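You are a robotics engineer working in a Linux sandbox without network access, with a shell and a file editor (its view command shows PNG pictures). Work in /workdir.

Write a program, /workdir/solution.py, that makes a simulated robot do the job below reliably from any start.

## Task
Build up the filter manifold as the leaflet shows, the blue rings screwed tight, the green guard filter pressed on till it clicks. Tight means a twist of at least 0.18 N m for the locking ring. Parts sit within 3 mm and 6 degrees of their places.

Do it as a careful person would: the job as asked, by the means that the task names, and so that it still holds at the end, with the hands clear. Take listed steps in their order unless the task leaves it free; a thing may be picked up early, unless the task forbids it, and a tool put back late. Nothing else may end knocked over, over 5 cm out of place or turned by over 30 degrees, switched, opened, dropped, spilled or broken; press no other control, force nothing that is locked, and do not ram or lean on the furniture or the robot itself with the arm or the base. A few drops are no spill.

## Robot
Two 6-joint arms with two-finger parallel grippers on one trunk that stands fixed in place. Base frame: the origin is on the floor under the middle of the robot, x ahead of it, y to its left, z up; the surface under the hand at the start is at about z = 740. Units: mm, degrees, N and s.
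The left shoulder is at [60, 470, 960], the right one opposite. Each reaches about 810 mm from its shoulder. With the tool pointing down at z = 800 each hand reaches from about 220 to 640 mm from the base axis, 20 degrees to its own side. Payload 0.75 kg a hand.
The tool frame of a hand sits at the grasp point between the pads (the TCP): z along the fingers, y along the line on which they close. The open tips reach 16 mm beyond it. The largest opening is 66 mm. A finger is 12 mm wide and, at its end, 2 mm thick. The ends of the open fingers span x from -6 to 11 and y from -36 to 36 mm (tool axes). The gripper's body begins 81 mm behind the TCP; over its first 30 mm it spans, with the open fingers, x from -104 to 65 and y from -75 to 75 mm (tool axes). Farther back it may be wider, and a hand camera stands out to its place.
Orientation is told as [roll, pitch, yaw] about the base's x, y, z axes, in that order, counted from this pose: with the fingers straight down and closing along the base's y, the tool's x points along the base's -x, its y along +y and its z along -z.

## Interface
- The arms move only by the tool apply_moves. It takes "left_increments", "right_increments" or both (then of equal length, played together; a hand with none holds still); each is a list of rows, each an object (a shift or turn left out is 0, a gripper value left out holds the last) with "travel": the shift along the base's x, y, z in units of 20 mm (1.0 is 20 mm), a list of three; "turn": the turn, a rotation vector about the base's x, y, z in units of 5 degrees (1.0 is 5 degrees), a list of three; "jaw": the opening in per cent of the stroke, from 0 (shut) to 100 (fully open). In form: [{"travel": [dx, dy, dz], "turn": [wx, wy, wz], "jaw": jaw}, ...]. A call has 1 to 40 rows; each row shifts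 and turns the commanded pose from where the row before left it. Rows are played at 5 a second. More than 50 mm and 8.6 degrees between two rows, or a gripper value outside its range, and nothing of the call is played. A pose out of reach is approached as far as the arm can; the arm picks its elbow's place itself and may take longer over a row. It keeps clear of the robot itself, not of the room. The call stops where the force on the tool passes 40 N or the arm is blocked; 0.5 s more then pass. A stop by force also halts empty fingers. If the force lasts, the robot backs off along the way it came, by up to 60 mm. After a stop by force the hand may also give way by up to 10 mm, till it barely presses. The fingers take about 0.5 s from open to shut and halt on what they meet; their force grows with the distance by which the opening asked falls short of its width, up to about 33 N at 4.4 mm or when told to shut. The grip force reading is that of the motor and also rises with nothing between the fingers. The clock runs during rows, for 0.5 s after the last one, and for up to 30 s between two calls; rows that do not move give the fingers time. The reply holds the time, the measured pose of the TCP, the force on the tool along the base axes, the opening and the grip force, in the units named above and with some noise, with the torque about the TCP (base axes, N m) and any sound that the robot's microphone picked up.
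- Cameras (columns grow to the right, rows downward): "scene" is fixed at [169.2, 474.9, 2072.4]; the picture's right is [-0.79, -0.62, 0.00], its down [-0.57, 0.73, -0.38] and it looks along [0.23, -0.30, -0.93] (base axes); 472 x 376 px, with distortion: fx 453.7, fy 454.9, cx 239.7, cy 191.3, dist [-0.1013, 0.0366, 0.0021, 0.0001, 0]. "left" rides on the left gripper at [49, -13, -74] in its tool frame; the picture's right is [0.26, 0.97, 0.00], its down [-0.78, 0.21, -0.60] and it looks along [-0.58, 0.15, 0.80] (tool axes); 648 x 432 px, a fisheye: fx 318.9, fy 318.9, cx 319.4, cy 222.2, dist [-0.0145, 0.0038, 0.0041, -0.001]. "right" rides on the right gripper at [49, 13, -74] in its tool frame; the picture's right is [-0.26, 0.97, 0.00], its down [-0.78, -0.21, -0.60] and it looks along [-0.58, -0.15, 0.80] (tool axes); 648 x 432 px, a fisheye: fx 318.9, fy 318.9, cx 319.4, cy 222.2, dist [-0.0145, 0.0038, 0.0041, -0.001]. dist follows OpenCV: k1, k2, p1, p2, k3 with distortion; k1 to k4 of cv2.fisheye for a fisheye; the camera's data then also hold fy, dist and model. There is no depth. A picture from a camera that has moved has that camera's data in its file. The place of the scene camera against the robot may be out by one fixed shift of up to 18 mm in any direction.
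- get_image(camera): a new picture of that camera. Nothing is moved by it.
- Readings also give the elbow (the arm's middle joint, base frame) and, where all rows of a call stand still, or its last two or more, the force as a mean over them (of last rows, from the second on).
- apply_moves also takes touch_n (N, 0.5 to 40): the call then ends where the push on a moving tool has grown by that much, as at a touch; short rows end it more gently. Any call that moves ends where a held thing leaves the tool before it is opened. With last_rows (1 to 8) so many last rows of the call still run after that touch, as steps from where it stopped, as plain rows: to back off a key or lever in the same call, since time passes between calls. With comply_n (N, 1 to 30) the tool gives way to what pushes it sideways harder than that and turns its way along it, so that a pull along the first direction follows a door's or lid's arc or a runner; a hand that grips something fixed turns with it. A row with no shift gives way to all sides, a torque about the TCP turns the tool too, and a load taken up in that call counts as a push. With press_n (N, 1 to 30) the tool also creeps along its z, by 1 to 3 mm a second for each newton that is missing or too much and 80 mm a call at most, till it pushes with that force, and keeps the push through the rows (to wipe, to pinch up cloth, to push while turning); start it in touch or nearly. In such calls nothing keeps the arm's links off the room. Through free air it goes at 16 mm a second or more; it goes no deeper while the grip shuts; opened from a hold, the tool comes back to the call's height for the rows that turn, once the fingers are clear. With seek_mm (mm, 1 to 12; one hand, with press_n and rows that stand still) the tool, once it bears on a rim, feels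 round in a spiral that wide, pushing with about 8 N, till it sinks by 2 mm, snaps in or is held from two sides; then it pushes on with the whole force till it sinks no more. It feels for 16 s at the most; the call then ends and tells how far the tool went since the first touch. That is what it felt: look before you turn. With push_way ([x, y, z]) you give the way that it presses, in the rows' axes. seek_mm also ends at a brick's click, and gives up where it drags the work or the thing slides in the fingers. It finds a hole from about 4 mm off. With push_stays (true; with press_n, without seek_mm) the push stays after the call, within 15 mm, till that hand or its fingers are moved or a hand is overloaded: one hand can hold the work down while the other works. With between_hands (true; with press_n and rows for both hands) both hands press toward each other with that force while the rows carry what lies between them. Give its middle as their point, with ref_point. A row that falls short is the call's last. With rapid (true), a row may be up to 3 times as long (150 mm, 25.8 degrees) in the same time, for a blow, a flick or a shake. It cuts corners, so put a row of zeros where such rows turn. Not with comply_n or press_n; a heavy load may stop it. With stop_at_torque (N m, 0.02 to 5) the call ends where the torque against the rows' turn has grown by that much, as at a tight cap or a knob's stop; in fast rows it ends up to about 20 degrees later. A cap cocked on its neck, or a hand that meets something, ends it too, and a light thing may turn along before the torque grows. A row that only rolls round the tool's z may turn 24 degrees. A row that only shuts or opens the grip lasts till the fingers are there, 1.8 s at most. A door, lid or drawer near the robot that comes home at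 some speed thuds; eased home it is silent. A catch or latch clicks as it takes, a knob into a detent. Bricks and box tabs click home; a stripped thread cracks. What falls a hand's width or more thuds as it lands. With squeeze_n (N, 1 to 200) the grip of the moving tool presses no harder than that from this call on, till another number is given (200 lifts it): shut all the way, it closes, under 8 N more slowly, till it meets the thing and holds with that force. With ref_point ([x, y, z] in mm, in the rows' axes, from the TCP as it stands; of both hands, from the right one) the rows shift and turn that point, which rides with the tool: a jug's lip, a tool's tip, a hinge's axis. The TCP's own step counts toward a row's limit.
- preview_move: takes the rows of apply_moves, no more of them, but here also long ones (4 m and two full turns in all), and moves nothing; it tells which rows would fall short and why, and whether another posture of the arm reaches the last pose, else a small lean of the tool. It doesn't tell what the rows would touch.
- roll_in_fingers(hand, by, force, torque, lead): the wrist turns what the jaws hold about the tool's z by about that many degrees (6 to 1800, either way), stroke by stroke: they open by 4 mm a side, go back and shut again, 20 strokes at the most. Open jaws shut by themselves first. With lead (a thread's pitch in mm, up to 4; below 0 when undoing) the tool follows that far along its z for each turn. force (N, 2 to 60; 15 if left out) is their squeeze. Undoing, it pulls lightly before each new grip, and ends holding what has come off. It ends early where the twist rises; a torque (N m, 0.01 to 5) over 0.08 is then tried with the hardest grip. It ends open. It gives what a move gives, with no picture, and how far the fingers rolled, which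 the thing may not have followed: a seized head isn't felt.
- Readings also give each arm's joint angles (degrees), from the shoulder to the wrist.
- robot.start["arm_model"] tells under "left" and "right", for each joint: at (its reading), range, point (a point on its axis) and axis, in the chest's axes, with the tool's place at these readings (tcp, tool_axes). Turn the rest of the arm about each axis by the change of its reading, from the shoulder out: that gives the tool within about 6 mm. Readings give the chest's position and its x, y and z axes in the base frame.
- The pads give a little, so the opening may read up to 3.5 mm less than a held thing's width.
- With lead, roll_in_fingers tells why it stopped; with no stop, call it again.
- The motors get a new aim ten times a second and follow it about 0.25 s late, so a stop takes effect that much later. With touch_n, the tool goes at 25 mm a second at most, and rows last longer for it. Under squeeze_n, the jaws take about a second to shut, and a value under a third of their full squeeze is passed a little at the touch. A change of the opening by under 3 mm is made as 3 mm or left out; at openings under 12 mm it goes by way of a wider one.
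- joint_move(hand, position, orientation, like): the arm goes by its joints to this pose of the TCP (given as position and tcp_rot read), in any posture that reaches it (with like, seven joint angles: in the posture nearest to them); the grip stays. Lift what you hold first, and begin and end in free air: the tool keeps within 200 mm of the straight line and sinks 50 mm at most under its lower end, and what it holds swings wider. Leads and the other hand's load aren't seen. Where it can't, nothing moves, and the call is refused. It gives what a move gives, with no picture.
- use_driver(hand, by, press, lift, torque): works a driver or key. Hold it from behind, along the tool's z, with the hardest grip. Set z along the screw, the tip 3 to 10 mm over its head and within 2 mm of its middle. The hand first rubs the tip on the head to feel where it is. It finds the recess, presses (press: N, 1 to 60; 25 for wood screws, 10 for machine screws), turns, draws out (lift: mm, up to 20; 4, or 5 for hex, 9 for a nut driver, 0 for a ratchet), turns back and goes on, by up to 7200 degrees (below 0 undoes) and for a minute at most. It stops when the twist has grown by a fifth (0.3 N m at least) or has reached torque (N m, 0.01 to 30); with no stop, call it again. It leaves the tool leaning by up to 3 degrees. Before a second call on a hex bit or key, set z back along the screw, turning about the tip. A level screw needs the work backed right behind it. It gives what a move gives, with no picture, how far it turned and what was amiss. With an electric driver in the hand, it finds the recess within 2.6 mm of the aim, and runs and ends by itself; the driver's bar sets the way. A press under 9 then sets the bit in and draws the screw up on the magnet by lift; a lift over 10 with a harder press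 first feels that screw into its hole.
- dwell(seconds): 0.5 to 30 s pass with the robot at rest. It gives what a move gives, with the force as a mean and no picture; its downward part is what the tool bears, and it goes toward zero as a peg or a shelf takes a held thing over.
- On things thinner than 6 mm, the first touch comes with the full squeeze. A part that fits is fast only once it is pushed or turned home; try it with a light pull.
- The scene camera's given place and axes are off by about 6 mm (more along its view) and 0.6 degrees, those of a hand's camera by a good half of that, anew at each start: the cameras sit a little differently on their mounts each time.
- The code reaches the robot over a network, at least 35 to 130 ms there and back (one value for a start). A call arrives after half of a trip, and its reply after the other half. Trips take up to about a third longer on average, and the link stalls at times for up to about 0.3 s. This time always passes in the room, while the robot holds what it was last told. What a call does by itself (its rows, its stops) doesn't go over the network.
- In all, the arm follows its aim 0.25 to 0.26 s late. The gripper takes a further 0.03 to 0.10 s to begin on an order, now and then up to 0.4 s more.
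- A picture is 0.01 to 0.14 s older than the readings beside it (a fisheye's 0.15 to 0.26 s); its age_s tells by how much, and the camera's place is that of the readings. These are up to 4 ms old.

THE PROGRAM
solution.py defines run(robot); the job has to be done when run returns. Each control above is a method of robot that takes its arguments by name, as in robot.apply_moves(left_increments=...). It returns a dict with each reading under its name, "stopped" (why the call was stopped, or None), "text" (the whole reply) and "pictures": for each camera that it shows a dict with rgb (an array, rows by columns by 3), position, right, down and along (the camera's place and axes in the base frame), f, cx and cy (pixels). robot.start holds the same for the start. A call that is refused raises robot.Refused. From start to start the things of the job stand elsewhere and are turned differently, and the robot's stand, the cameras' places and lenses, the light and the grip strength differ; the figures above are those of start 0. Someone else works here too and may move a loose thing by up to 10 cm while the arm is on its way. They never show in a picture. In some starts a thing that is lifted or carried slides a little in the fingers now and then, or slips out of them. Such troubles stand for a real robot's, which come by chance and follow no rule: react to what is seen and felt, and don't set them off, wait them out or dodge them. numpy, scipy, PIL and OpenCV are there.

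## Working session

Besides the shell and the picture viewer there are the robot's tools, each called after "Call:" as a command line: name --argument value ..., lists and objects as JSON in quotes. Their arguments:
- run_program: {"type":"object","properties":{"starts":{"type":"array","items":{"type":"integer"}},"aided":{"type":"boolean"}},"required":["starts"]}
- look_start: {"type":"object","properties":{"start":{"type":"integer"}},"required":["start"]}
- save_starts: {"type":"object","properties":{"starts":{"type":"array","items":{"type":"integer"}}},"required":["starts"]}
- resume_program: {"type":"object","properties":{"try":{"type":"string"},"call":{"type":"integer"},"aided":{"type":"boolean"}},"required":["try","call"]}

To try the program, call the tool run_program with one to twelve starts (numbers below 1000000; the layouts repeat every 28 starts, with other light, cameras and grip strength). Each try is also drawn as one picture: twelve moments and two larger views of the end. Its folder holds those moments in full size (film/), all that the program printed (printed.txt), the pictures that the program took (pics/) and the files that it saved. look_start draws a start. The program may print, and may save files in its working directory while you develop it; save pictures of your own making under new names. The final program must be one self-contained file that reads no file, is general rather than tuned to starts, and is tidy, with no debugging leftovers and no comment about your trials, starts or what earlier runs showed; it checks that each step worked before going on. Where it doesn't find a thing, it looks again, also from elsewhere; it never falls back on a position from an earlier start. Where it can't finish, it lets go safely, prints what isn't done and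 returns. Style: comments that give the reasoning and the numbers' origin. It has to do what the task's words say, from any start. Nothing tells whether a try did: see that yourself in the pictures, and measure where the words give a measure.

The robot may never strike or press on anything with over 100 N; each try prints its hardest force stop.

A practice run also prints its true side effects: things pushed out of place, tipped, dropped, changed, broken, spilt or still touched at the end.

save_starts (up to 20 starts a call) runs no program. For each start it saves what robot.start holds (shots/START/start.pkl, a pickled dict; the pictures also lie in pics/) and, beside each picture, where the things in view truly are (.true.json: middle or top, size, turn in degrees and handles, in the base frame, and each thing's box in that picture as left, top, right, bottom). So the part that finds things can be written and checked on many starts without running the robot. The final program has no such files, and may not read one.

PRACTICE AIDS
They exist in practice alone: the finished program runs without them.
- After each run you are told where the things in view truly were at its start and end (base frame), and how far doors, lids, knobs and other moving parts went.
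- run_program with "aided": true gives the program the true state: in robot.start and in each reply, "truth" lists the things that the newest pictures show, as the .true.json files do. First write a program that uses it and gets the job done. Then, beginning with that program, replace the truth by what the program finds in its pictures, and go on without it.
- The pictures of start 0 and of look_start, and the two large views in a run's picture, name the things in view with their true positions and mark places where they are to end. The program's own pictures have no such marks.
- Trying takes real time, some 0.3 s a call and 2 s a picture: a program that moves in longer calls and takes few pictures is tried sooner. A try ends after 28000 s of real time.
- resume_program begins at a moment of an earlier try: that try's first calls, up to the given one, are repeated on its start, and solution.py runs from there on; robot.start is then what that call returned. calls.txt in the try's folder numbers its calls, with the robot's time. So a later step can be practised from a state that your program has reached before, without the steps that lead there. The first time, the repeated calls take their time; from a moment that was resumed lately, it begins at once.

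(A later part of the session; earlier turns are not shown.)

View /tmp/v_scene.png

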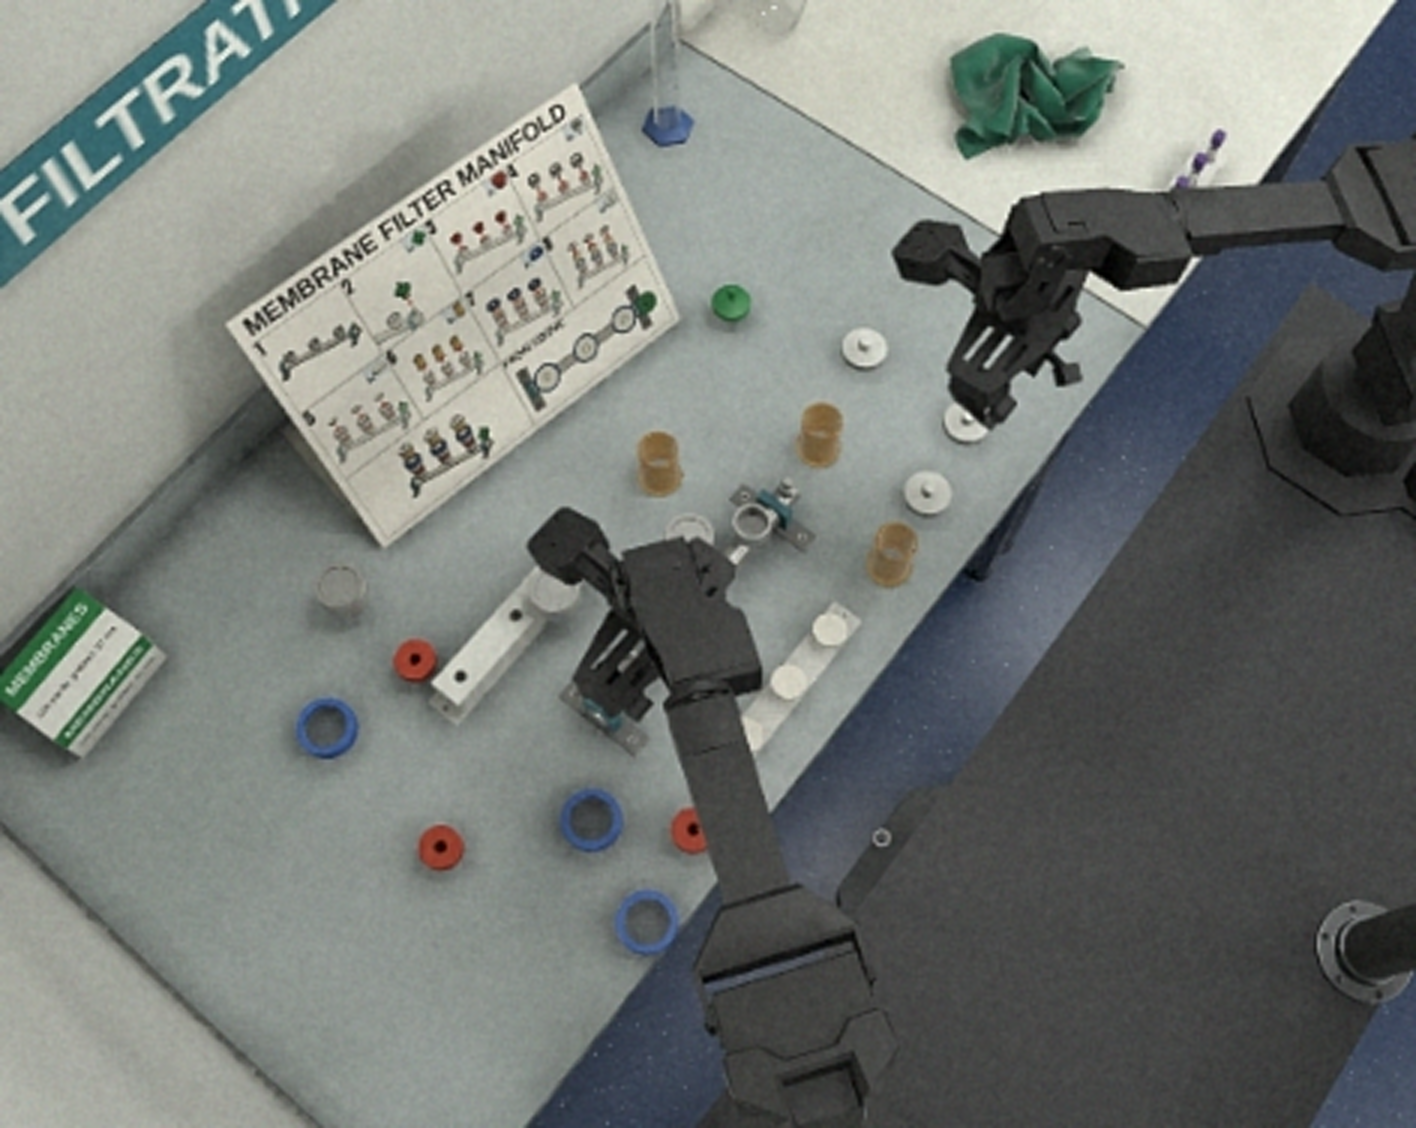

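View /tmp/v_left.png

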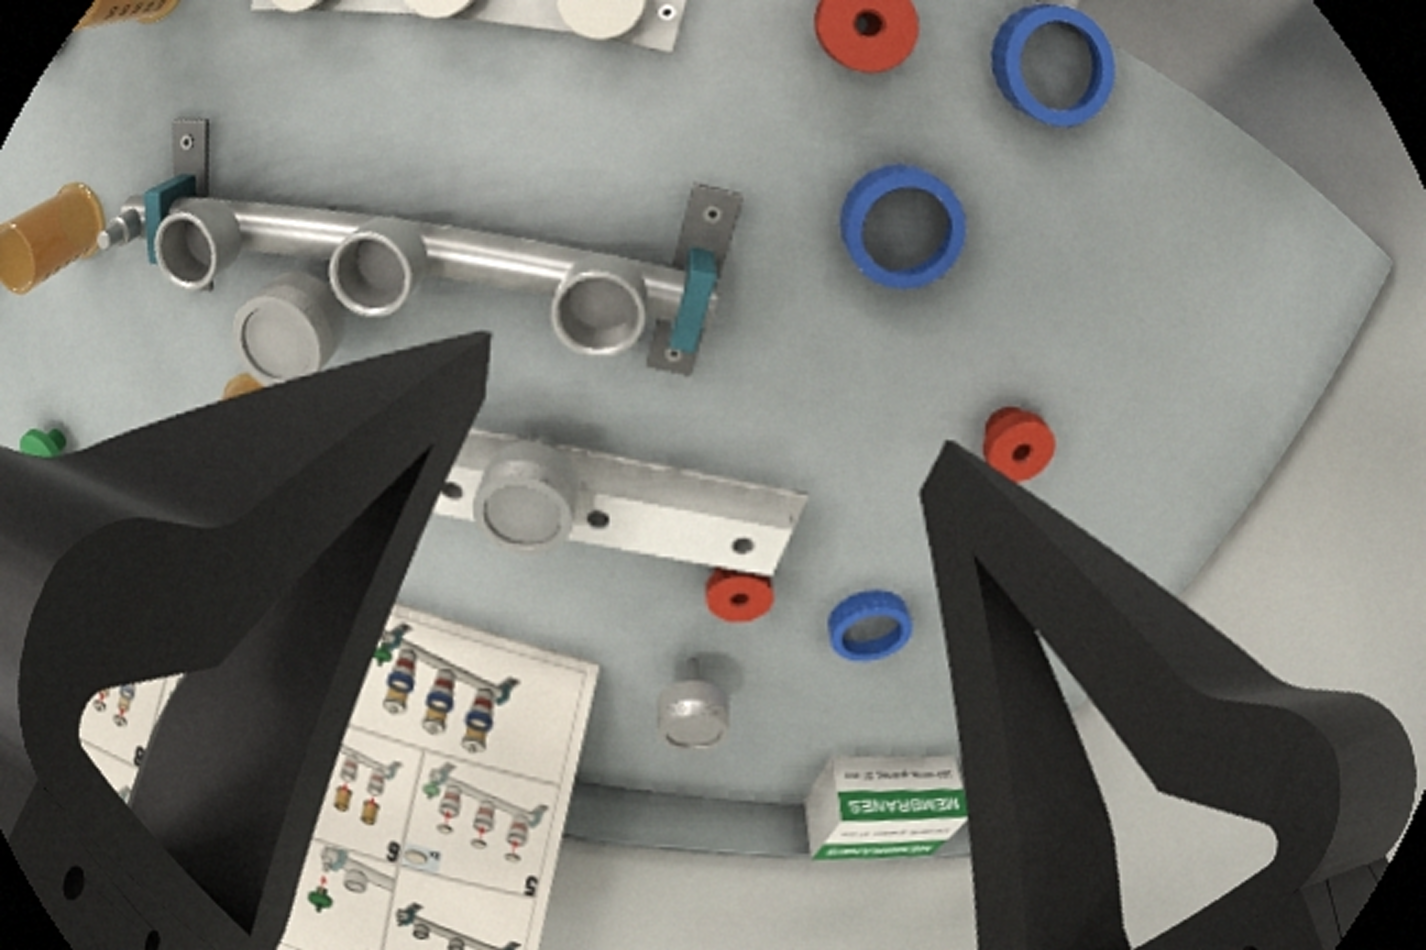

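View /tmp/v_right.png

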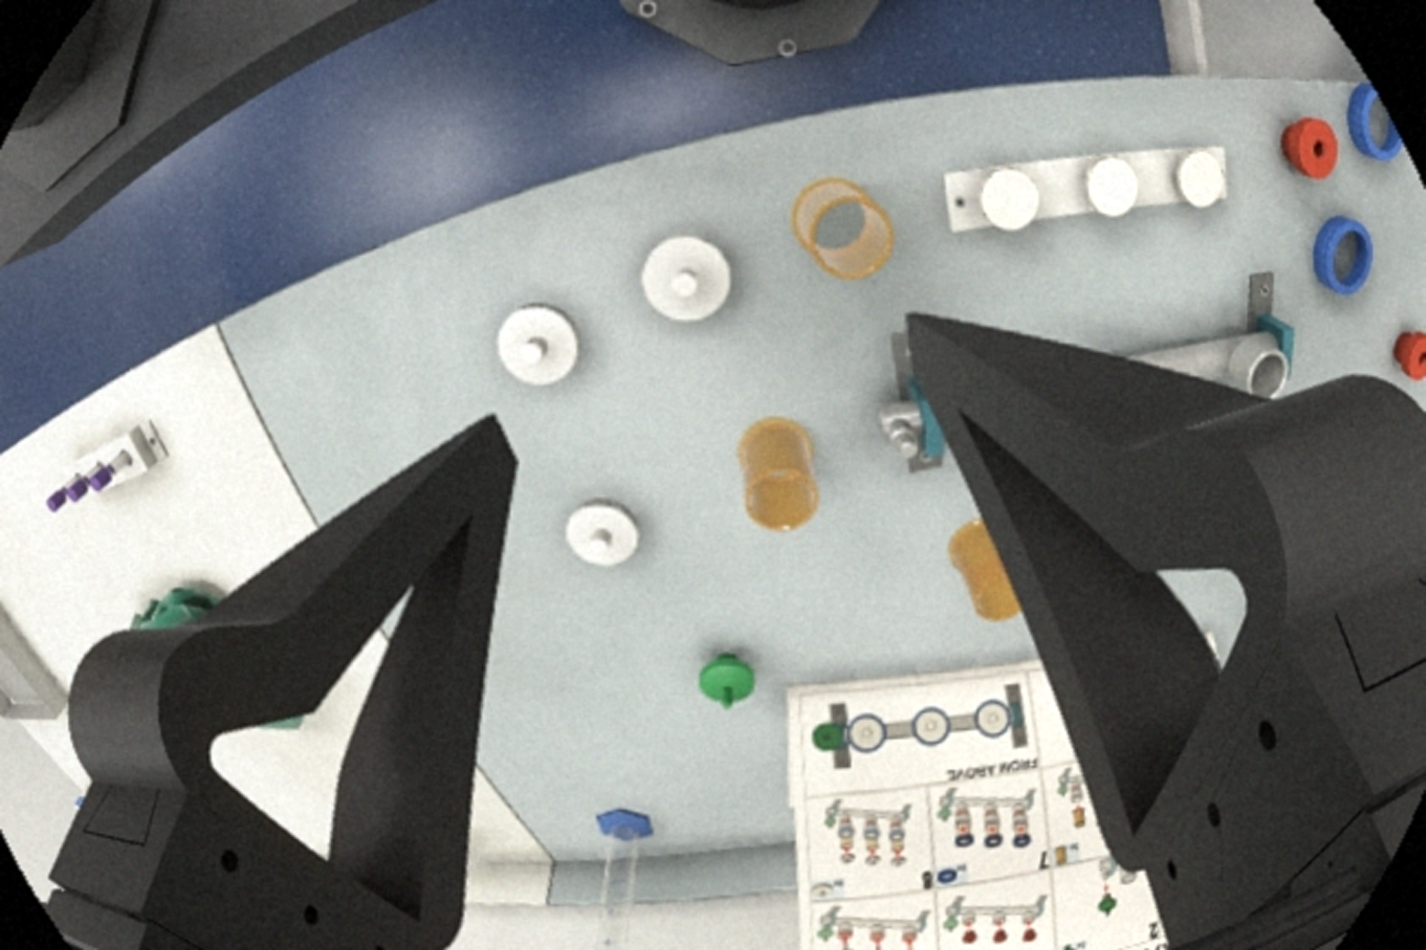

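```bash
cd /workdir; python3 - <<'E'
import cv2,numpy as np
for k in range(0,28,6):
    ims=[]
    for s in range(k,k+6):
        if s<28:
            im=cv2.imread(f'shots/{s}/pics/000_scene.png'); im=cv2.resize(im,None,fx=1.4,fy=1.4,interpolation=cv2.INTER_CUBIC)
            cv2.putText(im,str(s),(10,30),0,1,(0,0,255),2)
        else: im=np.zeros_like(im)
        ims.append(im)
    cv2.imwrite(f'/tmp/m{k//6}.png',np.vstack([np.hstack(ims[:3]),np.hstack(ims[3:])]))
E
python3 - <<'E'
import json,glob
for s in range(28):
    seen={}
    for c in ['scene','left','right']:
        for t in json.load(open(f'/workdir/shots/{s}/pics/000_{c}.true.json'))['things']:
            seen[(t['name'],tuple(t['centre']))]=t
    print(s)
    for n in sorted(set(k[0] for k in seen)):
        print('   ',n,[(tuple(int(x) for x in t['centre']),t['tilt']) for k,t in seen.items() if k[0]==n])
E
```

```text
0
    filter funnel [((615, -9, 771), 0), ((502, -143, 771), 0), ((361, -78, 771), 0)]
    filter head [((770, 306, 773), 0), ((528, 48, 773), 0), ((596, 177, 779), 1)]
    frit disc [((364, 165, 757), 0), ((364, 95, 757), 0), ((364, 25, 757), 0)]
    funnel lid [((534, -273, 752), 0), ((375, -168, 752), 0), ((391, -267, 752), 0)]
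    locking ring [((430, 322, 748), 0)]
    rubber bung [((670, 311, 754), 0), ((523, 434, 754), 0), ((346, 271, 754), 0)]
1
    filter funnel [((477, 17, 771), 0), ((472, -133, 771), 0), ((316, -159, 771), 0)]
    filter head [((623, 44, 773), 0), ((434, 475, 773), 0), ((454, 358, 773), 180)]
    frit disc [((314, 165, 757), 0), ((314, 95, 757), 0), ((314, 25, 757), 0)]
    funnel lid [((572, -251, 752), 0), ((359, -406, 752), 0), ((424, -266, 752), 0)]
    locking ring [((501, 388, 748), 0)]
    rubber bung [((373, 357, 754), 0), ((294, 411, 754), 0), ((390, 103, 754), 0)]
2
    filter funnel [((610, -181, 771), 0), ((400, -170, 771), 0), ((584, -29, 771), 0)]
    filter head [((660, 468, 773), 0), ((520, 323, 773), 0), ((571, 52, 773), 0)]
    frit disc [((364, 115, 757), 0), ((364, 45, 757), 0), ((364, -25, 757), 0)]
    funnel lid [((495, -180, 752), 0), ((466, -308, 752), 0), ((366, -312, 752), 0)]
    locking ring [((713, 353, 748), 0)]
    rubber bung [((543, 212, 754), 0), ((369, 488, 754), 0), ((415, 308, 754), 0)]
3
    filter funnel [((376, -296, 771), 0), ((600, -145, 771), 0), ((555, -239, 771), 0)]
    filter head [((516, 269, 759), 61), ((571, -26, 773), 0), ((398, 93, 773), 0)]
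    frit disc [((314, 115, 757), 0), ((315, 55, 757), 0), ((314, -25, 757), 0)]
    funnel lid [((473, -22, 752), 0), ((436, -184, 752), 0), ((331, -391, 752), 0)]
    locking ring [((435, 551, 748), 0), ((354, 404, 748), 0)]
    rubber bung [((542, 437, 754), 0), ((327, 277, 754), 0)]
4
    filter funnel [((296, -211, 771), 0), ((506, -227, 771), 0), ((648, -200, 771), 0)]
    filter head [((655, 222, 773), 0), ((564, -52, 773), 0), ((593, 389, 773), 0)]
    frit disc [((314, 115, 757), 0), ((315, 50, 757), 0), ((314, -25, 757), 0)]
    funnel lid [((474, -3, 752), 0), ((302, -450, 752), 0), ((494, -353, 752), 0)]
    locking ring [((512, 525, 748), 0)]
    rubber bung [((329, 211, 754), 0), ((492, 120, 754), 0), ((382, 71, 754), 0)]
5
    filter funnel [((307, 79, 771), 0), ((335, -192, 771), 0), ((513, -65, 771), 0)]
    filter head [((454, 46, 773), 0), ((343, 253, 773), 0), ((565, 194, 773), 0)]
    frit disc [((264, 165, 757), 0), ((263, 81, 755), 31), ((264, 25, 757), 0)]
    funnel lid [((275, -112, 752), 0), ((328, -282, 752), 0), ((526, -177, 752), 0)]
    locking ring [((313, 405, 748), 0)]
    rubber bung [((670, 346, 754), 0), ((445, 140, 754), 0), ((334, 547, 754), 0)]
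6
    filter funnel [((659, -102, 771), 0), ((628, -282, 771), 0), ((707, -201, 771), 0)]
    filter head [((666, 463, 773), 180), ((613, 421, 773), 0), ((578, 245, 777), 0)]
    frit disc [((414, 165, 757), 0), ((414, 95, 757), 0), ((414, 25, 757), 0)]
    funnel lid [((420, -83, 752), 0), ((405, -334, 752), 0), ((557, -144, 752), 0)]
    locking ring [((520, 468, 748), 0)]
    rubber bung [((422, 548, 754), 0), ((481, 165, 754), 0), ((475, 369, 754), 0)]
7
    filter funnel [((447, 75, 771), 0), ((385, -103, 771), 0), ((564, -99, 771), 0)]
    filter head [((528, 309, 765), 90), ((673, 41, 773), 0), ((433, 305, 765), 90)]
    frit disc [((364, 165, 757), 0), ((364, 95, 757), 0), ((364, 25, 757), 0)]
    funnel lid [((457, -319, 752), 0), ((531, 124, 752), 0), ((707, -187, 752), 0)]
    locking ring [((599, 508, 748), 0)]
    rubber bung [((390, 257, 754), 0), ((656, 388, 754), 0), ((395, 386, 754), 0)]
8
    filter funnel [((452, -289, 771), 0), ((359, -258, 771), 0), ((489, -173, 771), 0)]
    filter head [((650, 291, 773), 180), ((413, 334, 773), 0), ((541, 4, 773), 180)]
    frit disc [((264, 165, 757), 0), ((264, 95, 757), 0), ((265, 25, 757), 0)]
    funnel lid [((330, -142, 752), 0), ((261, -61, 752), 0), ((275, -327, 752), 0)]
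    locking ring [((285, 375, 748), 0)]
    rubber bung [((443, 118, 754), 0), ((641, 342, 754), 0), ((469, 16, 754), 0)]
9
    filter funnel [((492, 51, 771), 0), ((625, -130, 771), 0), ((404, -6, 771), 0)]
    filter head [((584, -31, 773), 0), ((611, 96, 773), 0), ((557, -172, 773), 180)]
    frit disc [((314, 115, 757), 0), ((315, 38, 757), 0), ((314, -25, 757), 0)]
    funnel lid [((349, -152, 752), 0), ((366, -265, 752), 0), ((341, -401, 752), 0)]
    locking ring [((703, 324, 748), 0)]
    rubber bung [((305, 348, 754), 0), ((413, 263, 754), 0), ((648, 227, 754), 0)]
10
    filter funnel [((465, -260, 771), 0), ((592, -98, 771), 0), ((553, -377, 771), 0)]
    filter head [((493, 121, 773), 0), ((379, 43, 773), 0), ((443, -179, 773), 0)]
    frit disc [((314, 115, 757), 0), ((314, 45, 757), 0), ((314, -25, 757), 0)]
    funnel lid [((560, -186, 752), 0), ((363, -281, 752), 0), ((367, -437, 752), 0)]
    locking ring [((324, 485, 748), 0)]
    rubber bung [((350, 365, 754), 0), ((520, 447, 754), 0), ((497, 266, 754), 0)]
11
    filter funnel [((341, -106, 771), 0), ((589, -311, 771), 0), ((403, 20, 771), 0)]
    filter head [((411, 424, 773), 0), ((626, 334, 773), 0), ((508, 106, 765), 90)]
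    frit disc [((314, 112, 757), 0), ((314, 45, 757), 0), ((314, -24, 757), 0)]
    funnel lid [((497, 0, 752), 0), ((368, -250, 752), 0), ((553, -155, 752), 0)]
    locking ring [((523, 315, 748), 0)]
    rubber bung [((384, 104, 754), 0), ((321, 301, 754), 0), ((591, -31, 754), 0)]
12
    filter funnel [((594, -69, 771), 0), ((542, 132, 771), 0), ((657, -140, 771), 0)]
    filter head [((522, 367, 773), 0), ((672, 264, 759), 61), ((603, 365, 773), 0)]
    frit disc [((364, 165, 757), 0), ((364, 95, 757), 0), ((364, 25, 757), 0)]
    funnel lid [((495, -178, 752), 0), ((375, -98, 752), 0), ((498, -270, 752), 0)]
    locking ring [((379, 535, 748), 0)]
    rubber bung [((534, 287, 754), 0), ((447, 321, 754), 0), ((355, 313, 754), 0)]
13
    filter funnel [((693, -217, 771), 0), ((598, -307, 771), 0), ((303, -323, 771), 0)]
    filter head [((640, 456, 773), 0), ((571, -26, 773), 0), ((669, 224, 781), 147)]
    frit disc [((314, 115, 757), 0), ((314, 45, 757), 0), ((314, -25, 757), 0)]
    funnel lid [((597, -137, 752), 0), ((427, -393, 752), 0), ((419, -297, 752), 0)]
    locking ring [((419, 279, 748), 0)]
    rubber bung [((312, 305, 754), 0), ((301, 227, 754), 0), ((638, 306, 754), 0)]
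14
    filter funnel [((515, 96, 771), 0), ((402, 4, 771), 0), ((384, -154, 771), 0)]
    filter head [((295, 330, 773), 0), ((486, 414, 773), 0), ((509, -7, 773), 0)]
    frit disc [((314, 115, 757), 0), ((314, 45, 757), 0), ((314, -25, 757), 0)]
    funnel lid [((347, -244, 752), 0), ((446, -284, 752), 0), ((377, -379, 752), 0)]
    locking ring [((672, 408, 748), 0)]
    rubber bung [((448, 493, 754), 0), ((386, 135, 754), 0), ((358, 235, 754), 0)]
15
    filter funnel [((338, 67, 771), 0), ((409, -296, 771), 0), ((468, 15, 771), 0)]
    filter head [((295, 393, 773), 0), ((451, 197, 765), 90), ((382, -105, 773), 0)]
    frit disc [((264, 165, 757), 0), ((264, 95, 757), 0), ((264, 25, 757), 0)]
    funnel lid [((287, 263, 752), 0), ((280, -210, 752), 0), ((265, -102, 752), 0)]
    locking ring [((304, 568, 748), 0)]
    rubber bung [((397, 449, 754), 0), ((604, 461, 754), 0), ((395, 299, 754), 0)]
16
    filter funnel [((630, -206, 771), 0), ((566, -119, 771), 0), ((494, 94, 771), 0)]
    filter head [((569, 247, 779), 0), ((632, 89, 765), 90), ((391, 131, 765), 90)]
    frit disc [((314, 115, 757), 0), ((314, 45, 757), 0), ((314, -25, 757), 0)]
    funnel lid [((403, 2, 752), 0), ((380, -242, 752), 0), ((465, -187, 752), 0)]
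    locking ring [((582, 356, 748), 0)]
    rubber bung [((441, 461, 754), 0), ((351, 253, 754), 0), ((335, 511, 754), 0)]
17
    filter funnel [((423, 29, 771), 0), ((523, -12, 771), 0), ((464, -310, 771), 0)]
    filter head [((450, 148, 773), 0), ((420, 336, 773), 0), ((542, 75, 773), 0)]
    frit disc [((264, 165, 757), 0), ((264, 95, 757), 0), ((264, 25, 757), 0)]
    funnel lid [((494, -124, 752), 0), ((417, -125, 752), 0), ((267, -222, 752), 0)]
    locking ring [((390, 540, 748), 0)]
    rubber bung [((389, 438, 754), 0), ((339, 171, 754), 0), ((348, 30, 754), 0)]
18
    filter funnel [((531, -120, 771), 0), ((433, -236, 771), 0), ((364, -387, 771), 0)]
    filter head [((469, 114, 759), 61), ((555, 382, 773), 0), ((454, 1, 773), 0)]
    frit disc [((264, 115, 757), 0), ((264, 45, 757), 0), ((265, -8, 754), 27)]
    funnel lid [((278, -138, 752), 0), ((614, -217, 752), 0), ((272, -312, 752), 0)]
    locking ring [((314, 225, 748), 0)]
    rubber bung [((302, 336, 754), 0), ((352, -13, 754), 0), ((472, 257, 754), 0)]
19
    filter funnel [((475, -5, 771), 0), ((665, -246, 771), 0), ((379, -161, 771), 0)]
    filter head [((630, 64, 759), 61), ((518, -93, 773), 0), ((486, 262, 773), 0)]
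    frit disc [((314, 115, 757), 0), ((314, 45, 757), 0), ((314, -25, 757), 0)]
    funnel lid [((462, -192, 752), 0), ((292, -222, 752), 0), ((312, -337, 752), 0)]
    locking ring [((562, 399, 748), 0)]
    rubber bung [((339, 432, 754), 0), ((425, 348, 754), 0), ((480, 112, 754), 0)]
20
    filter funnel [((343, -64, 771), 0), ((405, 122, 771), 0), ((469, -138, 771), 0)]
    filter head [((641, 527, 773), 0), ((524, -58, 773), 0), ((580, 136, 773), 0)]
    frit disc [((314, 215, 757), 0), ((314, 145, 757), 0), ((314, 75, 757), 0)]
    funnel lid [((596, -63, 752), 0), ((536, 56, 752), 0), ((285, -155, 752), 0)]
    locking ring [((341, 549, 748), 0)]
    rubber bung [((401, 206, 754), 0), ((417, 444, 754), 0), ((499, 143, 754), 0)]
21
    filter funnel [((435, 39, 771), 0), ((313, -217, 771), 0), ((357, -129, 771), 0)]
    filter head [((348, 253, 765), 89), ((564, 202, 773), 0), ((301, 313, 773), 0)]
    frit disc [((264, 165, 757), 0), ((264, 95, 757), 0), ((264, 25, 757), 0)]
    funnel lid [((340, 131, 752), 0), ((332, -355, 752), 0), ((344, 30, 752), 0)]
    locking ring [((493, 526, 748), 0)]
    rubber bung [((411, 300, 754), 0), ((328, 459, 754), 0), ((474, 286, 754), 0)]
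22
    filter funnel [((421, -115, 771), 0), ((396, -305, 771), 0), ((573, -143, 771), 0)]
    filter head [((599, 331, 773), 0), ((496, 147, 779), 0), ((414, 56, 773), 0)]
    frit disc [((263, 155, 757), 0), ((264, 95, 757), 0), ((264, 25, 757), 0)]
    funnel lid [((530, 42, 752), 0), ((332, -152, 752), 0), ((268, -224, 752), 0)]
    locking ring [((424, 454, 748), 0)]
    rubber bung [((326, 377, 754), 0), ((291, 271, 754), 0), ((297, -60, 754), 0)]
23
    filter funnel [((577, 14, 771), 0), ((482, 62, 771), 0)]
    filter head [((545, 446, 773), 0), ((665, 230, 773), 180), ((471, 206, 773), 0)]
    frit disc [((314, 215, 757), 0), ((314, 145, 757), 0), ((314, 75, 757), 0)]
    funnel lid [((642, -224, 752), 0), ((275, -169, 752), 0), ((497, -60, 752), 0)]
    locking ring [((323, 509, 748), 0), ((458, 414, 748), 0)]
    rubber bung [((380, 208, 754), 0), ((434, 493, 754), 0), ((623, 401, 754), 0)]
24
    filter funnel [((632, 29, 771), 0), ((418, -338, 771), 0), ((543, -360, 771), 0)]
    filter head [((501, 268, 773), 0), ((404, 100, 773), 0), ((457, 393, 773), 0)]
    frit disc [((314, 115, 757), 0), ((314, 45, 757), 0), ((314, -25, 757), 0)]
    funnel lid [((472, -16, 752), 0), ((626, -164, 752), 0), ((375, -193, 752), 0)]
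    locking ring [((422, 513, 748), 0)]
    rubber bung [((318, 277, 754), 0), ((328, 197, 754), 0), ((586, 396, 754), 0)]
25
    filter funnel [((553, -227, 771), 0), ((600, -37, 771), 0), ((387, -58, 771), 0)]
    filter head [((516, 98, 759), 61), ((626, 456, 773), 0), ((495, 233, 773), 0)]
    frit disc [((314, 115, 757), 0), ((314, 45, 757), 0), ((314, -16, 757), 0)]
    funnel lid [((370, -413, 752), 0), ((485, -387, 752), 0), ((335, -227, 752), 0)]
    locking ring [((270, 389, 748), 0)]
    rubber bung [((287, 287, 754), 0), ((636, 233, 754), 0), ((380, 344, 754), 0)]
26
    filter funnel [((555, -9, 771), 0), ((444, -195, 771), 0), ((571, -208, 771), 0)]
    filter head [((527, 246, 773), 0), ((400, 76, 773), 0), ((592, 117, 779), 0)]
    frit disc [((314, 115, 757), 0), ((314, 45, 757), 0), ((314, -25, 757), 0)]
    funnel lid [((346, -130, 752), 0), ((445, -398, 752), 0), ((323, -381, 752), 0)]
    locking ring [((403, 404, 748), 0)]
    rubber bung [((341, 307, 754), 0), ((488, 77, 754), 0), ((424, 296, 754), 0)]
27
    filter funnel [((590, -9, 771), 0), ((578, -256, 771), 0), ((554, -334, 771), 0)]
    filter head [((606, 122, 773), 0), ((597, 298, 773), 0), ((624, 418, 773), 0)]
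    frit disc [((414, 115, 757), 0), ((414, 45, 757), 0), ((414, -25, 757), 0)]
    funnel lid [((391, -120, 752), 0), ((424, -340, 752), 0), ((533, -156, 752), 0)]
    locking ring [((731, 309, 748), 0)]
    rubber bung [((490, 320, 754), 0), ((605, 197, 754), 0), ((424, 203, 754), 0)]
```

View /tmp/m0.png

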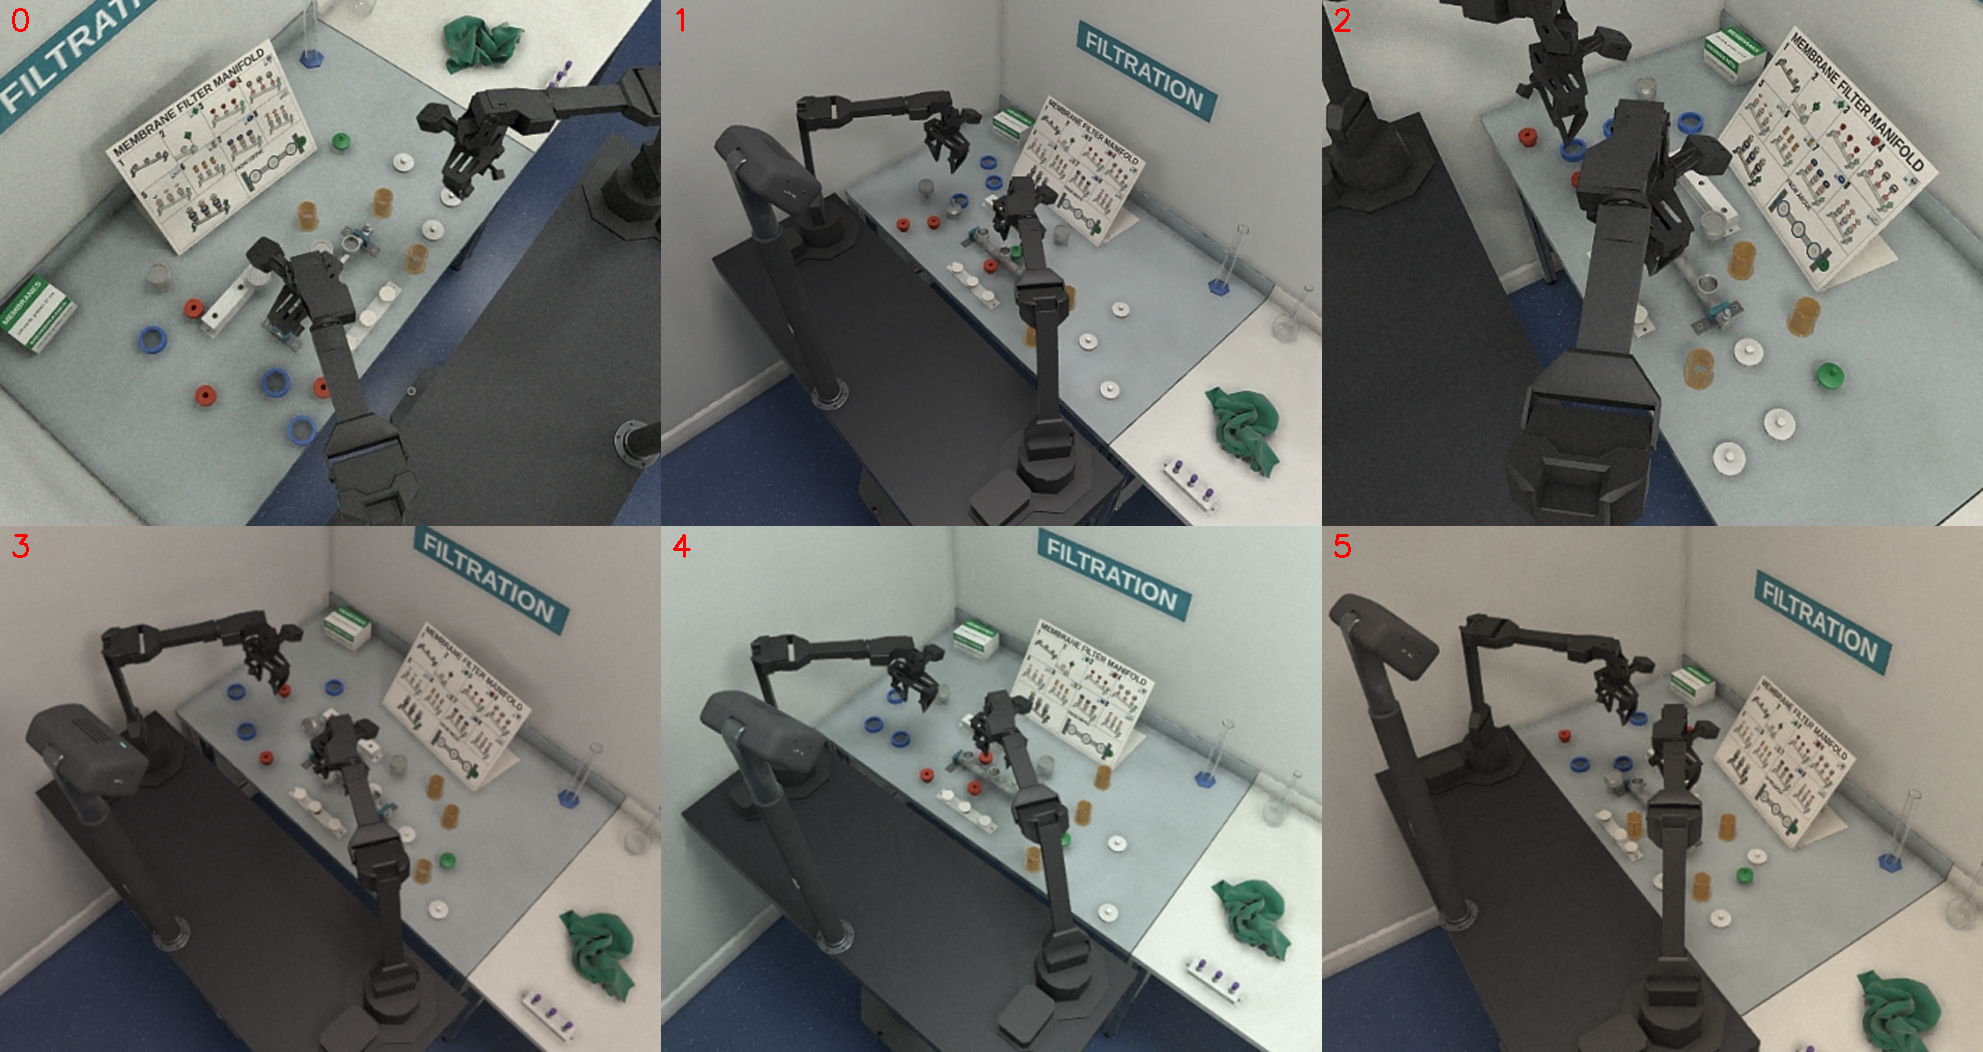

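Call:
look_start --start 3

```text
time: 0.0
left_position: [370.3, 271.9, 1058.2]
left_tcp_rot: [0.4, 0.8, -0.1]
left_contact_force: [-0.9, -0.5, 0.2]
left_ft_torque: [0.01, -0.03, -0.02]
left_gripper_width: 65.9
left_gripper_force: 0.0
left_joint angles: [32.5, 2.2, 0.0, 87.7, 0.1, 91.0, 32.4]
left_elbow: [119.8, 432.0, 1256.9]
right_position: [281.0, -63.8, 1048.4]
right_tcp_rot: [-0.7, 0.5, 0.3]
right_contact_force: [0.4, 0.5, -0.9]
right_ft_torque: [0.02, -0.01, -0.01]
right_gripper_width: 65.9
right_gripper_force: 0.0
right_joint angles: [61.4, 21.9, 0.0, 61.9, 0.1, 97.0, 61.0]
right_elbow: [140.1, -323.0, 1216.0]
chest position: [0.1, -0.2, 960.0]
chest axes: [[1.0, -0.0002, 0.0], [0.0002, 1.0, 0.0], [0.0, 0.0, 1.0]]
pictures: runs/003_start3/pics/000_scene.png, runs/003_start3/pics/000_right.png, runs/003_start3/pics/000_left.png
```

Call:
look_start --start 13

```text
time: 0.0
left_position: [313.2, 162.6, 1036.4]
left_tcp_rot: [0.7, 0.7, -0.2]
left_contact_force: [0.6, 0.8, 0.8]
left_ft_torque: [-0.01, -0.06, 0.01]
left_gripper_width: 66.1
left_gripper_force: 0.0
left_joint angles: [50.4, 8.3, 0.0, 84.1, 0.1, 88.6, 50.2]
left_elbow: [125.0, 390.8, 1248.1]
right_position: [344.7, -70.2, 973.7]
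right_tcp_rot: [-0.8, 0.5, 0.3]
right_contact_force: [-1.1, -0.1, -1.0]
right_ft_torque: [0.06, 0.01, -0.01]
right_gripper_width: 66.1
right_gripper_force: 0.0
right_joint angles: [54.5, 28.4, 0.0, 65.9, 0.0, 86.7, 54.2]
right_elbow: [172.9, -310.9, 1195.8]
chest position: [0.1, 0.3, 960.0]
chest axes: [[1.0, 0.0, 0.0], [0.0, 1.0, 0.0], [0.0, 0.0, 1.0]]
pictures: runs/004_start13/pics/000_scene.png, runs/004_start13/pics/000_right.png, runs/004_start13/pics/000_left.png
```

View /workdir/runs/003_start3/pics/000_left.png

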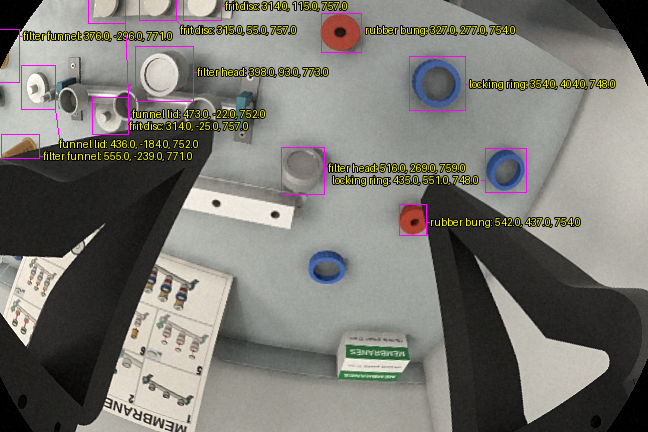

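```bash
cd /workdir; python3 - <<'E'
import cv2,numpy as np
for k in range(0,28,6):
    ims=[]
    for s in range(k,k+6):
        if s<28:
            im=cv2.imread(f'shots/{s}/pics/000_left.png'); im=im[::-1,::-1].copy()
            cv2.putText(im,str(s),(10,30),0,1,(0,0,255),2)
        else: im=np.zeros_like(im)
        ims.append(im)
    cv2.imwrite(f'/tmp/m{k//6}.png',np.vstack([np.hstack(ims[:3]),np.hstack(ims[3:])]))
E
```

```text
(no output)
```

View /tmp/m0.png

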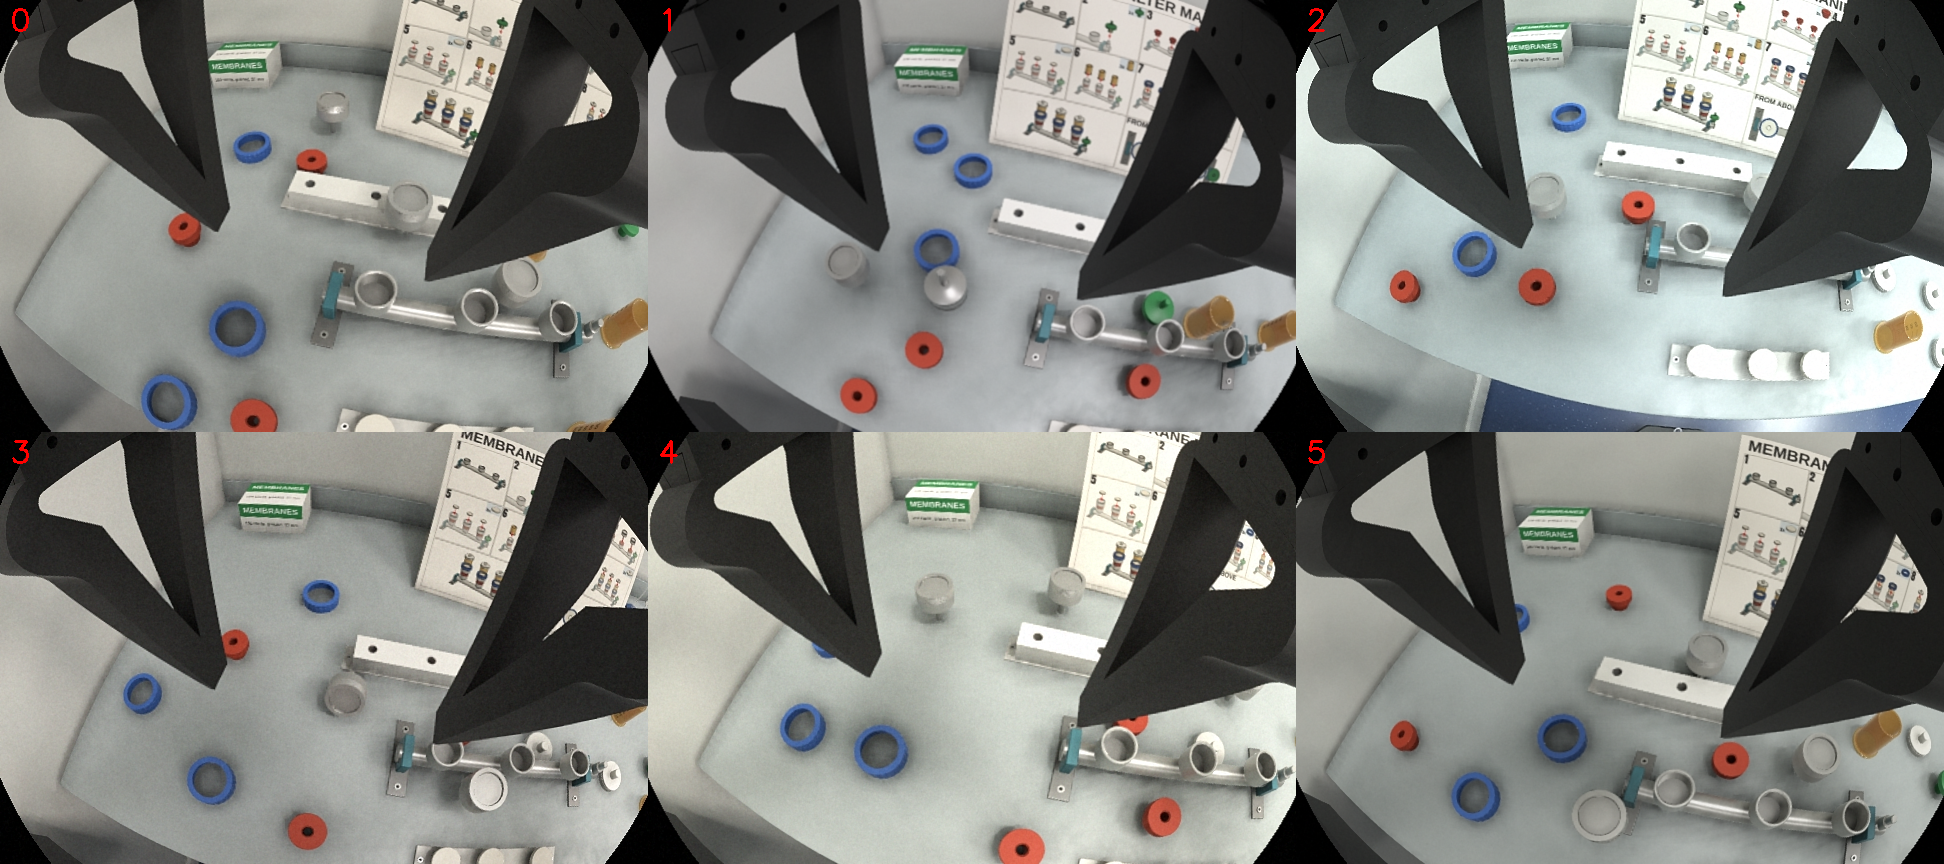

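```bash
mkdir -p /workdir/dev && cd /workdir && cat > dev/base0.py <<'E'
import time, pickle, json
import numpy as np, cv2
from scipy.spatial.transform import Rotation as Rot
R0=np.diag([-1.,1,-1])
def rot_of(rpy): return Rot.from_euler('xyz',rpy,degrees=True).as_matrix()@R0
def rpy_of(R): return Rot.from_matrix(R@R0).as_euler('xyz',degrees=True)
LOG=[]
class Arm:
    def __init__(s,robot,side):
        s.r=robot; s.side=side; s.take(robot.start); s.cp=s.p.copy(); s.cR=s.R.copy()
    def take(s,rep):
        s.rep=rep; s.p=np.array(rep[s.side+'_position'],float); s.R=rot_of(rep[s.side+'_tcp_rot'])
    def go(s,p,R,jaw=None,step=40,astep=8,**kw):
        p=np.array(p,float)
        d=p-s.cp; w=Rot.from_matrix(R@s.cR.T).as_rotvec(degrees=True)
        n=max(1,int(np.ceil(max(np.linalg.norm(d)/step,np.linalg.norm(w)/astep))))
        row={'travel':list(d/n/20),'turn':list(w/n/5)}
        if jaw is not None: row['jaw']=jaw
        t=time.time()
        rep=s.r.apply_moves(**{s.side+'_increments':[row]*n},**kw)
        s.cp=p; s.cR=R; s.take(rep)
        print(s.side,'go',p.round(1),rpy_of(R).round(1),'->',s.p,rep[s.side+'_tcp_rot'],'F',rep[s.side+'_contact_force'],rep['stopped'],'t',rep['time'],'pics',list(rep.get('pictures',{})),'real %.1f'%(time.time()-t))
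        return rep
    def pic(s,cam=None,tag=''):
        t=time.time()
        rep=s.r.get_image(camera=cam or s.side)
        LOG.append((tag,rep))
        print('pic',tag,'real %.1f'%(time.time()-t))
        return rep
def save(): pickle.dump(LOG,open('log.pkl','wb'))
E
cat dev/base0.py - > solution.py <<'E'
def run(robot):
    import os
    L=Arm(robot,'left'); Rr=Arm(robot,'right')
    print([a for a in dir(robot) if not a.startswith('_')])
    print(robot.start.get('truth'))
    rep=Rr.go([330,-330,1050],rot_of([0,0,0])); print(rep['text'])
    L.go([560,180,1000],rot_of([0,-20,-10])); rep=L.pic(tag='leaf1'); print(rep['text']); print(rep.keys())
    L.go([630,150,960],rot_of([0,-20,-10])); L.pic(tag='leaf2')
    L.go([630,60,960],rot_of([0,-20,-10])); L.pic(tag='leaf3')
    L.go([670,180,930],rot_of([0,-20,-10])); L.pic(tag='leaf4')
    L.go([670,60,930],rot_of([0,-20,-10])); L.pic(tag='leaf5')
    L.go([400,330,1000],rot_of([0,0,0])); L.pic(tag='a'); L.pic('scene')
    L.go([400,330,900],rot_of([0,30,0])); L.pic(tag='b')
    save()
E
```

```text
(no output)
```

Call:
run_program --starts '[0]' --aided true

```text
start 0: the program ran to its end; ended at 12 s after 16 calls; force stops 0; side effects: none; picture: runs/005_start0/film.png
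truly, at the start (base frame, mm): rubber bung middle [670.0, 311.0, 754.0], turned 127.0 degrees; filter head middle [770.0, 306.0, 773.0], turned -19.0 degrees; frit disc middle [364.0, 165.0, 757.0], turned -90.0 degrees; filter funnel middle [615.0, -9.0, 771.0], turned 128.0 degrees; funnel lid middle [534.0, -273.0, 752.0], turned -50.0 degrees; rubber bung middle [523.0, 434.0, 754.0], turned -124.0 degrees; filter head middle [528.0, 48.0, 773.0], turned 162.0 degrees; frit disc middle [364.0, 95.0, 757.0], turned -90.0 degrees; filter funnel middle [502.0, -143.0, 771.0], turned 122.0 degrees; funnel lid middle [375.0, -168.0, 752.0], turned -68.0 degrees; rubber bung middle [346.0, 271.0, 754.0], turned -153.0 degrees; filter head middle [596.0, 177.0, 779.0], turned -140.0 degrees; frit disc middle [364.0, 25.0, 757.0], turned -90.0 degrees; filter funnel middle [361.0, -78.0, 771.0], turned 122.0 degrees; funnel lid middle [391.0, -267.0, 752.0], turned -102.0 degrees; locking ring middle [430.0, 322.0, 748.0], turned 24.0 degrees
truly, at the end (base frame, mm): rubber bung middle [670.0, 311.0, 754.0], turned 127.0 degrees; filter head middle [770.0, 306.0, 773.0], turned -19.0 degrees; frit disc middle [364.0, 165.0, 757.0], turned -90.0 degrees; filter funnel middle [615.0, -9.0, 771.0], turned 128.0 degrees; funnel lid middle [534.0, -273.0, 752.0], turned -50.0 degrees; rubber bung middle [523.0, 434.0, 754.0], turned -124.0 degrees; filter head middle [528.0, 48.0, 773.0], turned 162.0 degrees; frit disc middle [364.0, 95.0, 757.0], turned -90.0 degrees; filter funnel middle [502.0, -143.0, 771.0], turned 122.0 degrees; funnel lid middle [375.0, -168.0, 752.0], turned -68.0 degrees; rubber bung middle [346.0, 271.0, 754.0], turned -153.0 degrees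; filter head middle [596.0, 177.0, 779.0], turned -140.0 degrees; frit disc middle [364.0, 25.0, 757.0], turned -90.0 degrees; filter funnel middle [361.0, -78.0, 771.0], turned 122.0 degrees; funnel lid middle [391.0, -267.0, 752.0], turned -102.0 degrees; locking ring middle [430.0, 322.0, 748.0], turned 24.0 degrees
aw': -90.0, 'tilt': 0, 'foot_top_z': [754.0, 760.0]}, {'name': 'filter funnel', 'centre': [361.0, -78.0, 771.0], 'size': [49.0, 49.0, 62.0], 'yaw': 122.0, 'tilt': 0, 'foot_top_z': [740.0, 802.0]}, {'name': 'funnel lid', 'centre': [391.0, -267.0, 752.0], 'size': [50.0, 50.0, 25.0], 'yaw': -102.0, 'tilt': 0, 'foot_top_z': [740.0, 765.0]}, {'name': 'locking ring', 'centre': [430.0, 322.0, 748.0], 'size': [59.0, 59.0, 17.0], 'yaw': 24.0, 'tilt': 0, 'foot_top_z': [740.0, 757.0]}]
right go [ 330. -330. 1050.] [0. 0. 0.] -> [ 332.1 -328.  1053.8] [0.1, 0.4, -0.2] F [7.0, 3.9, 3.4] None t 1.8 pics [] real 1.5
time: 1.8
left_position: [419.1, 222.1, 997.9]
left_tcp_rot: [0.6, 0.6, -0.2]
left_contact_force: [0.2, -0.7, 0.0]
left_ft_torque: [-0.1, -0.03, -0.01]
left_gripper_width: 66.0
left_gripper_force: 0.1
left_joint angles: [34.7, 16.3, 0.0, 80.2, -0.1, 84.4, 34.5]
left_elbow: [176.3, 390.1, 1230.9]
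right_position: [332.1, -328.0, 1053.8]
right_tcp_rot: [0.1, 0.4, -0.2]
right_contact_force: [7.0, 3.9, 3.4]
right_ft_torque: [-0.15, 0.15, 0.0]
right_gripper_width: 66.0
right_gripper_force: 0.1
right_joint angles: [27.4, -9.7, 0.0, 102.0, 0.3, 88.0, 27.5]
right_elbow: [67.1, -466.0, 1266.1]
right joints allow a turn about the tool's z of: [140.0, -200.0]
chest position: [-0.0, 0.0, 960.1]
chest axes: [[1.0, 0.0, 0.0], [0.0, 1.0, 0.0], [0.0, 0.0, 1.0]]
left go [ 560.  180. 1000.] [  0. -20. -10.] -> [555.9 182.4 997. ] [-0.3, -19.2, -9.8] F [-9.1, 6.7, -2.3] None t 3.2 pics [] real 1.1
pic leaf1 real 1.6
taken
dict_keys(['stopped', 'text', 'taken', 'truth', 'pictures'])
left go [630. 150. 960.] [  0. -20. -10.] -> [614.6 155.7 964.9] [-0.2, -19.8, -10.1] F [-6.4, 3.7, -0.5] None t 4.5 pics [] real 1.0
pic leaf2 real 1.5
left go [630.  60. 960.] [  0. -20. -10.] -> [614.6 155.7 964.7] [-0.2, -19.8, -10.1] F [-5.4, 3.9, 0.8] None t 5.4 pics [] real 0.7
pic leaf3 real 1.6
left go [670. 180. 930.] [  0. -20. -10.] -> [654.5 275.4 916.3] [0.0, -18.1, -9.7] F [22.5, -7.7, 1.1] None t 6.8 pics [] real 1.1
pic leaf4 real 1.4
left go [670.  60. 930.] [  0. -20. -10.] -> [649.8 197.1 935.3] [-0.6, -20.1, -10.7] F [-5.5, 1.9, 0.7] None t 7.9 pics [] real 0.9
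pic leaf5 real 1.4
left go [ 400.  330. 1000.] [0. 0. 0.] -> [ 387.5  473.4 1010.6] [-0.6, -0.1, -0.1] F [9.7, -0.2, 0.0] None t 10.8 pics [] real 2.1
pic a real 1.8
pic  real 0.6
left go [400. 330. 900.] [ 0. 30.  0.] -> [381.8 475.6 913.5] [-0.8, 29.6, -0.1] F [-7.9, -0.3, 0.6] None t 12.4 pics [] real 1.1
pic b real 1.4
```

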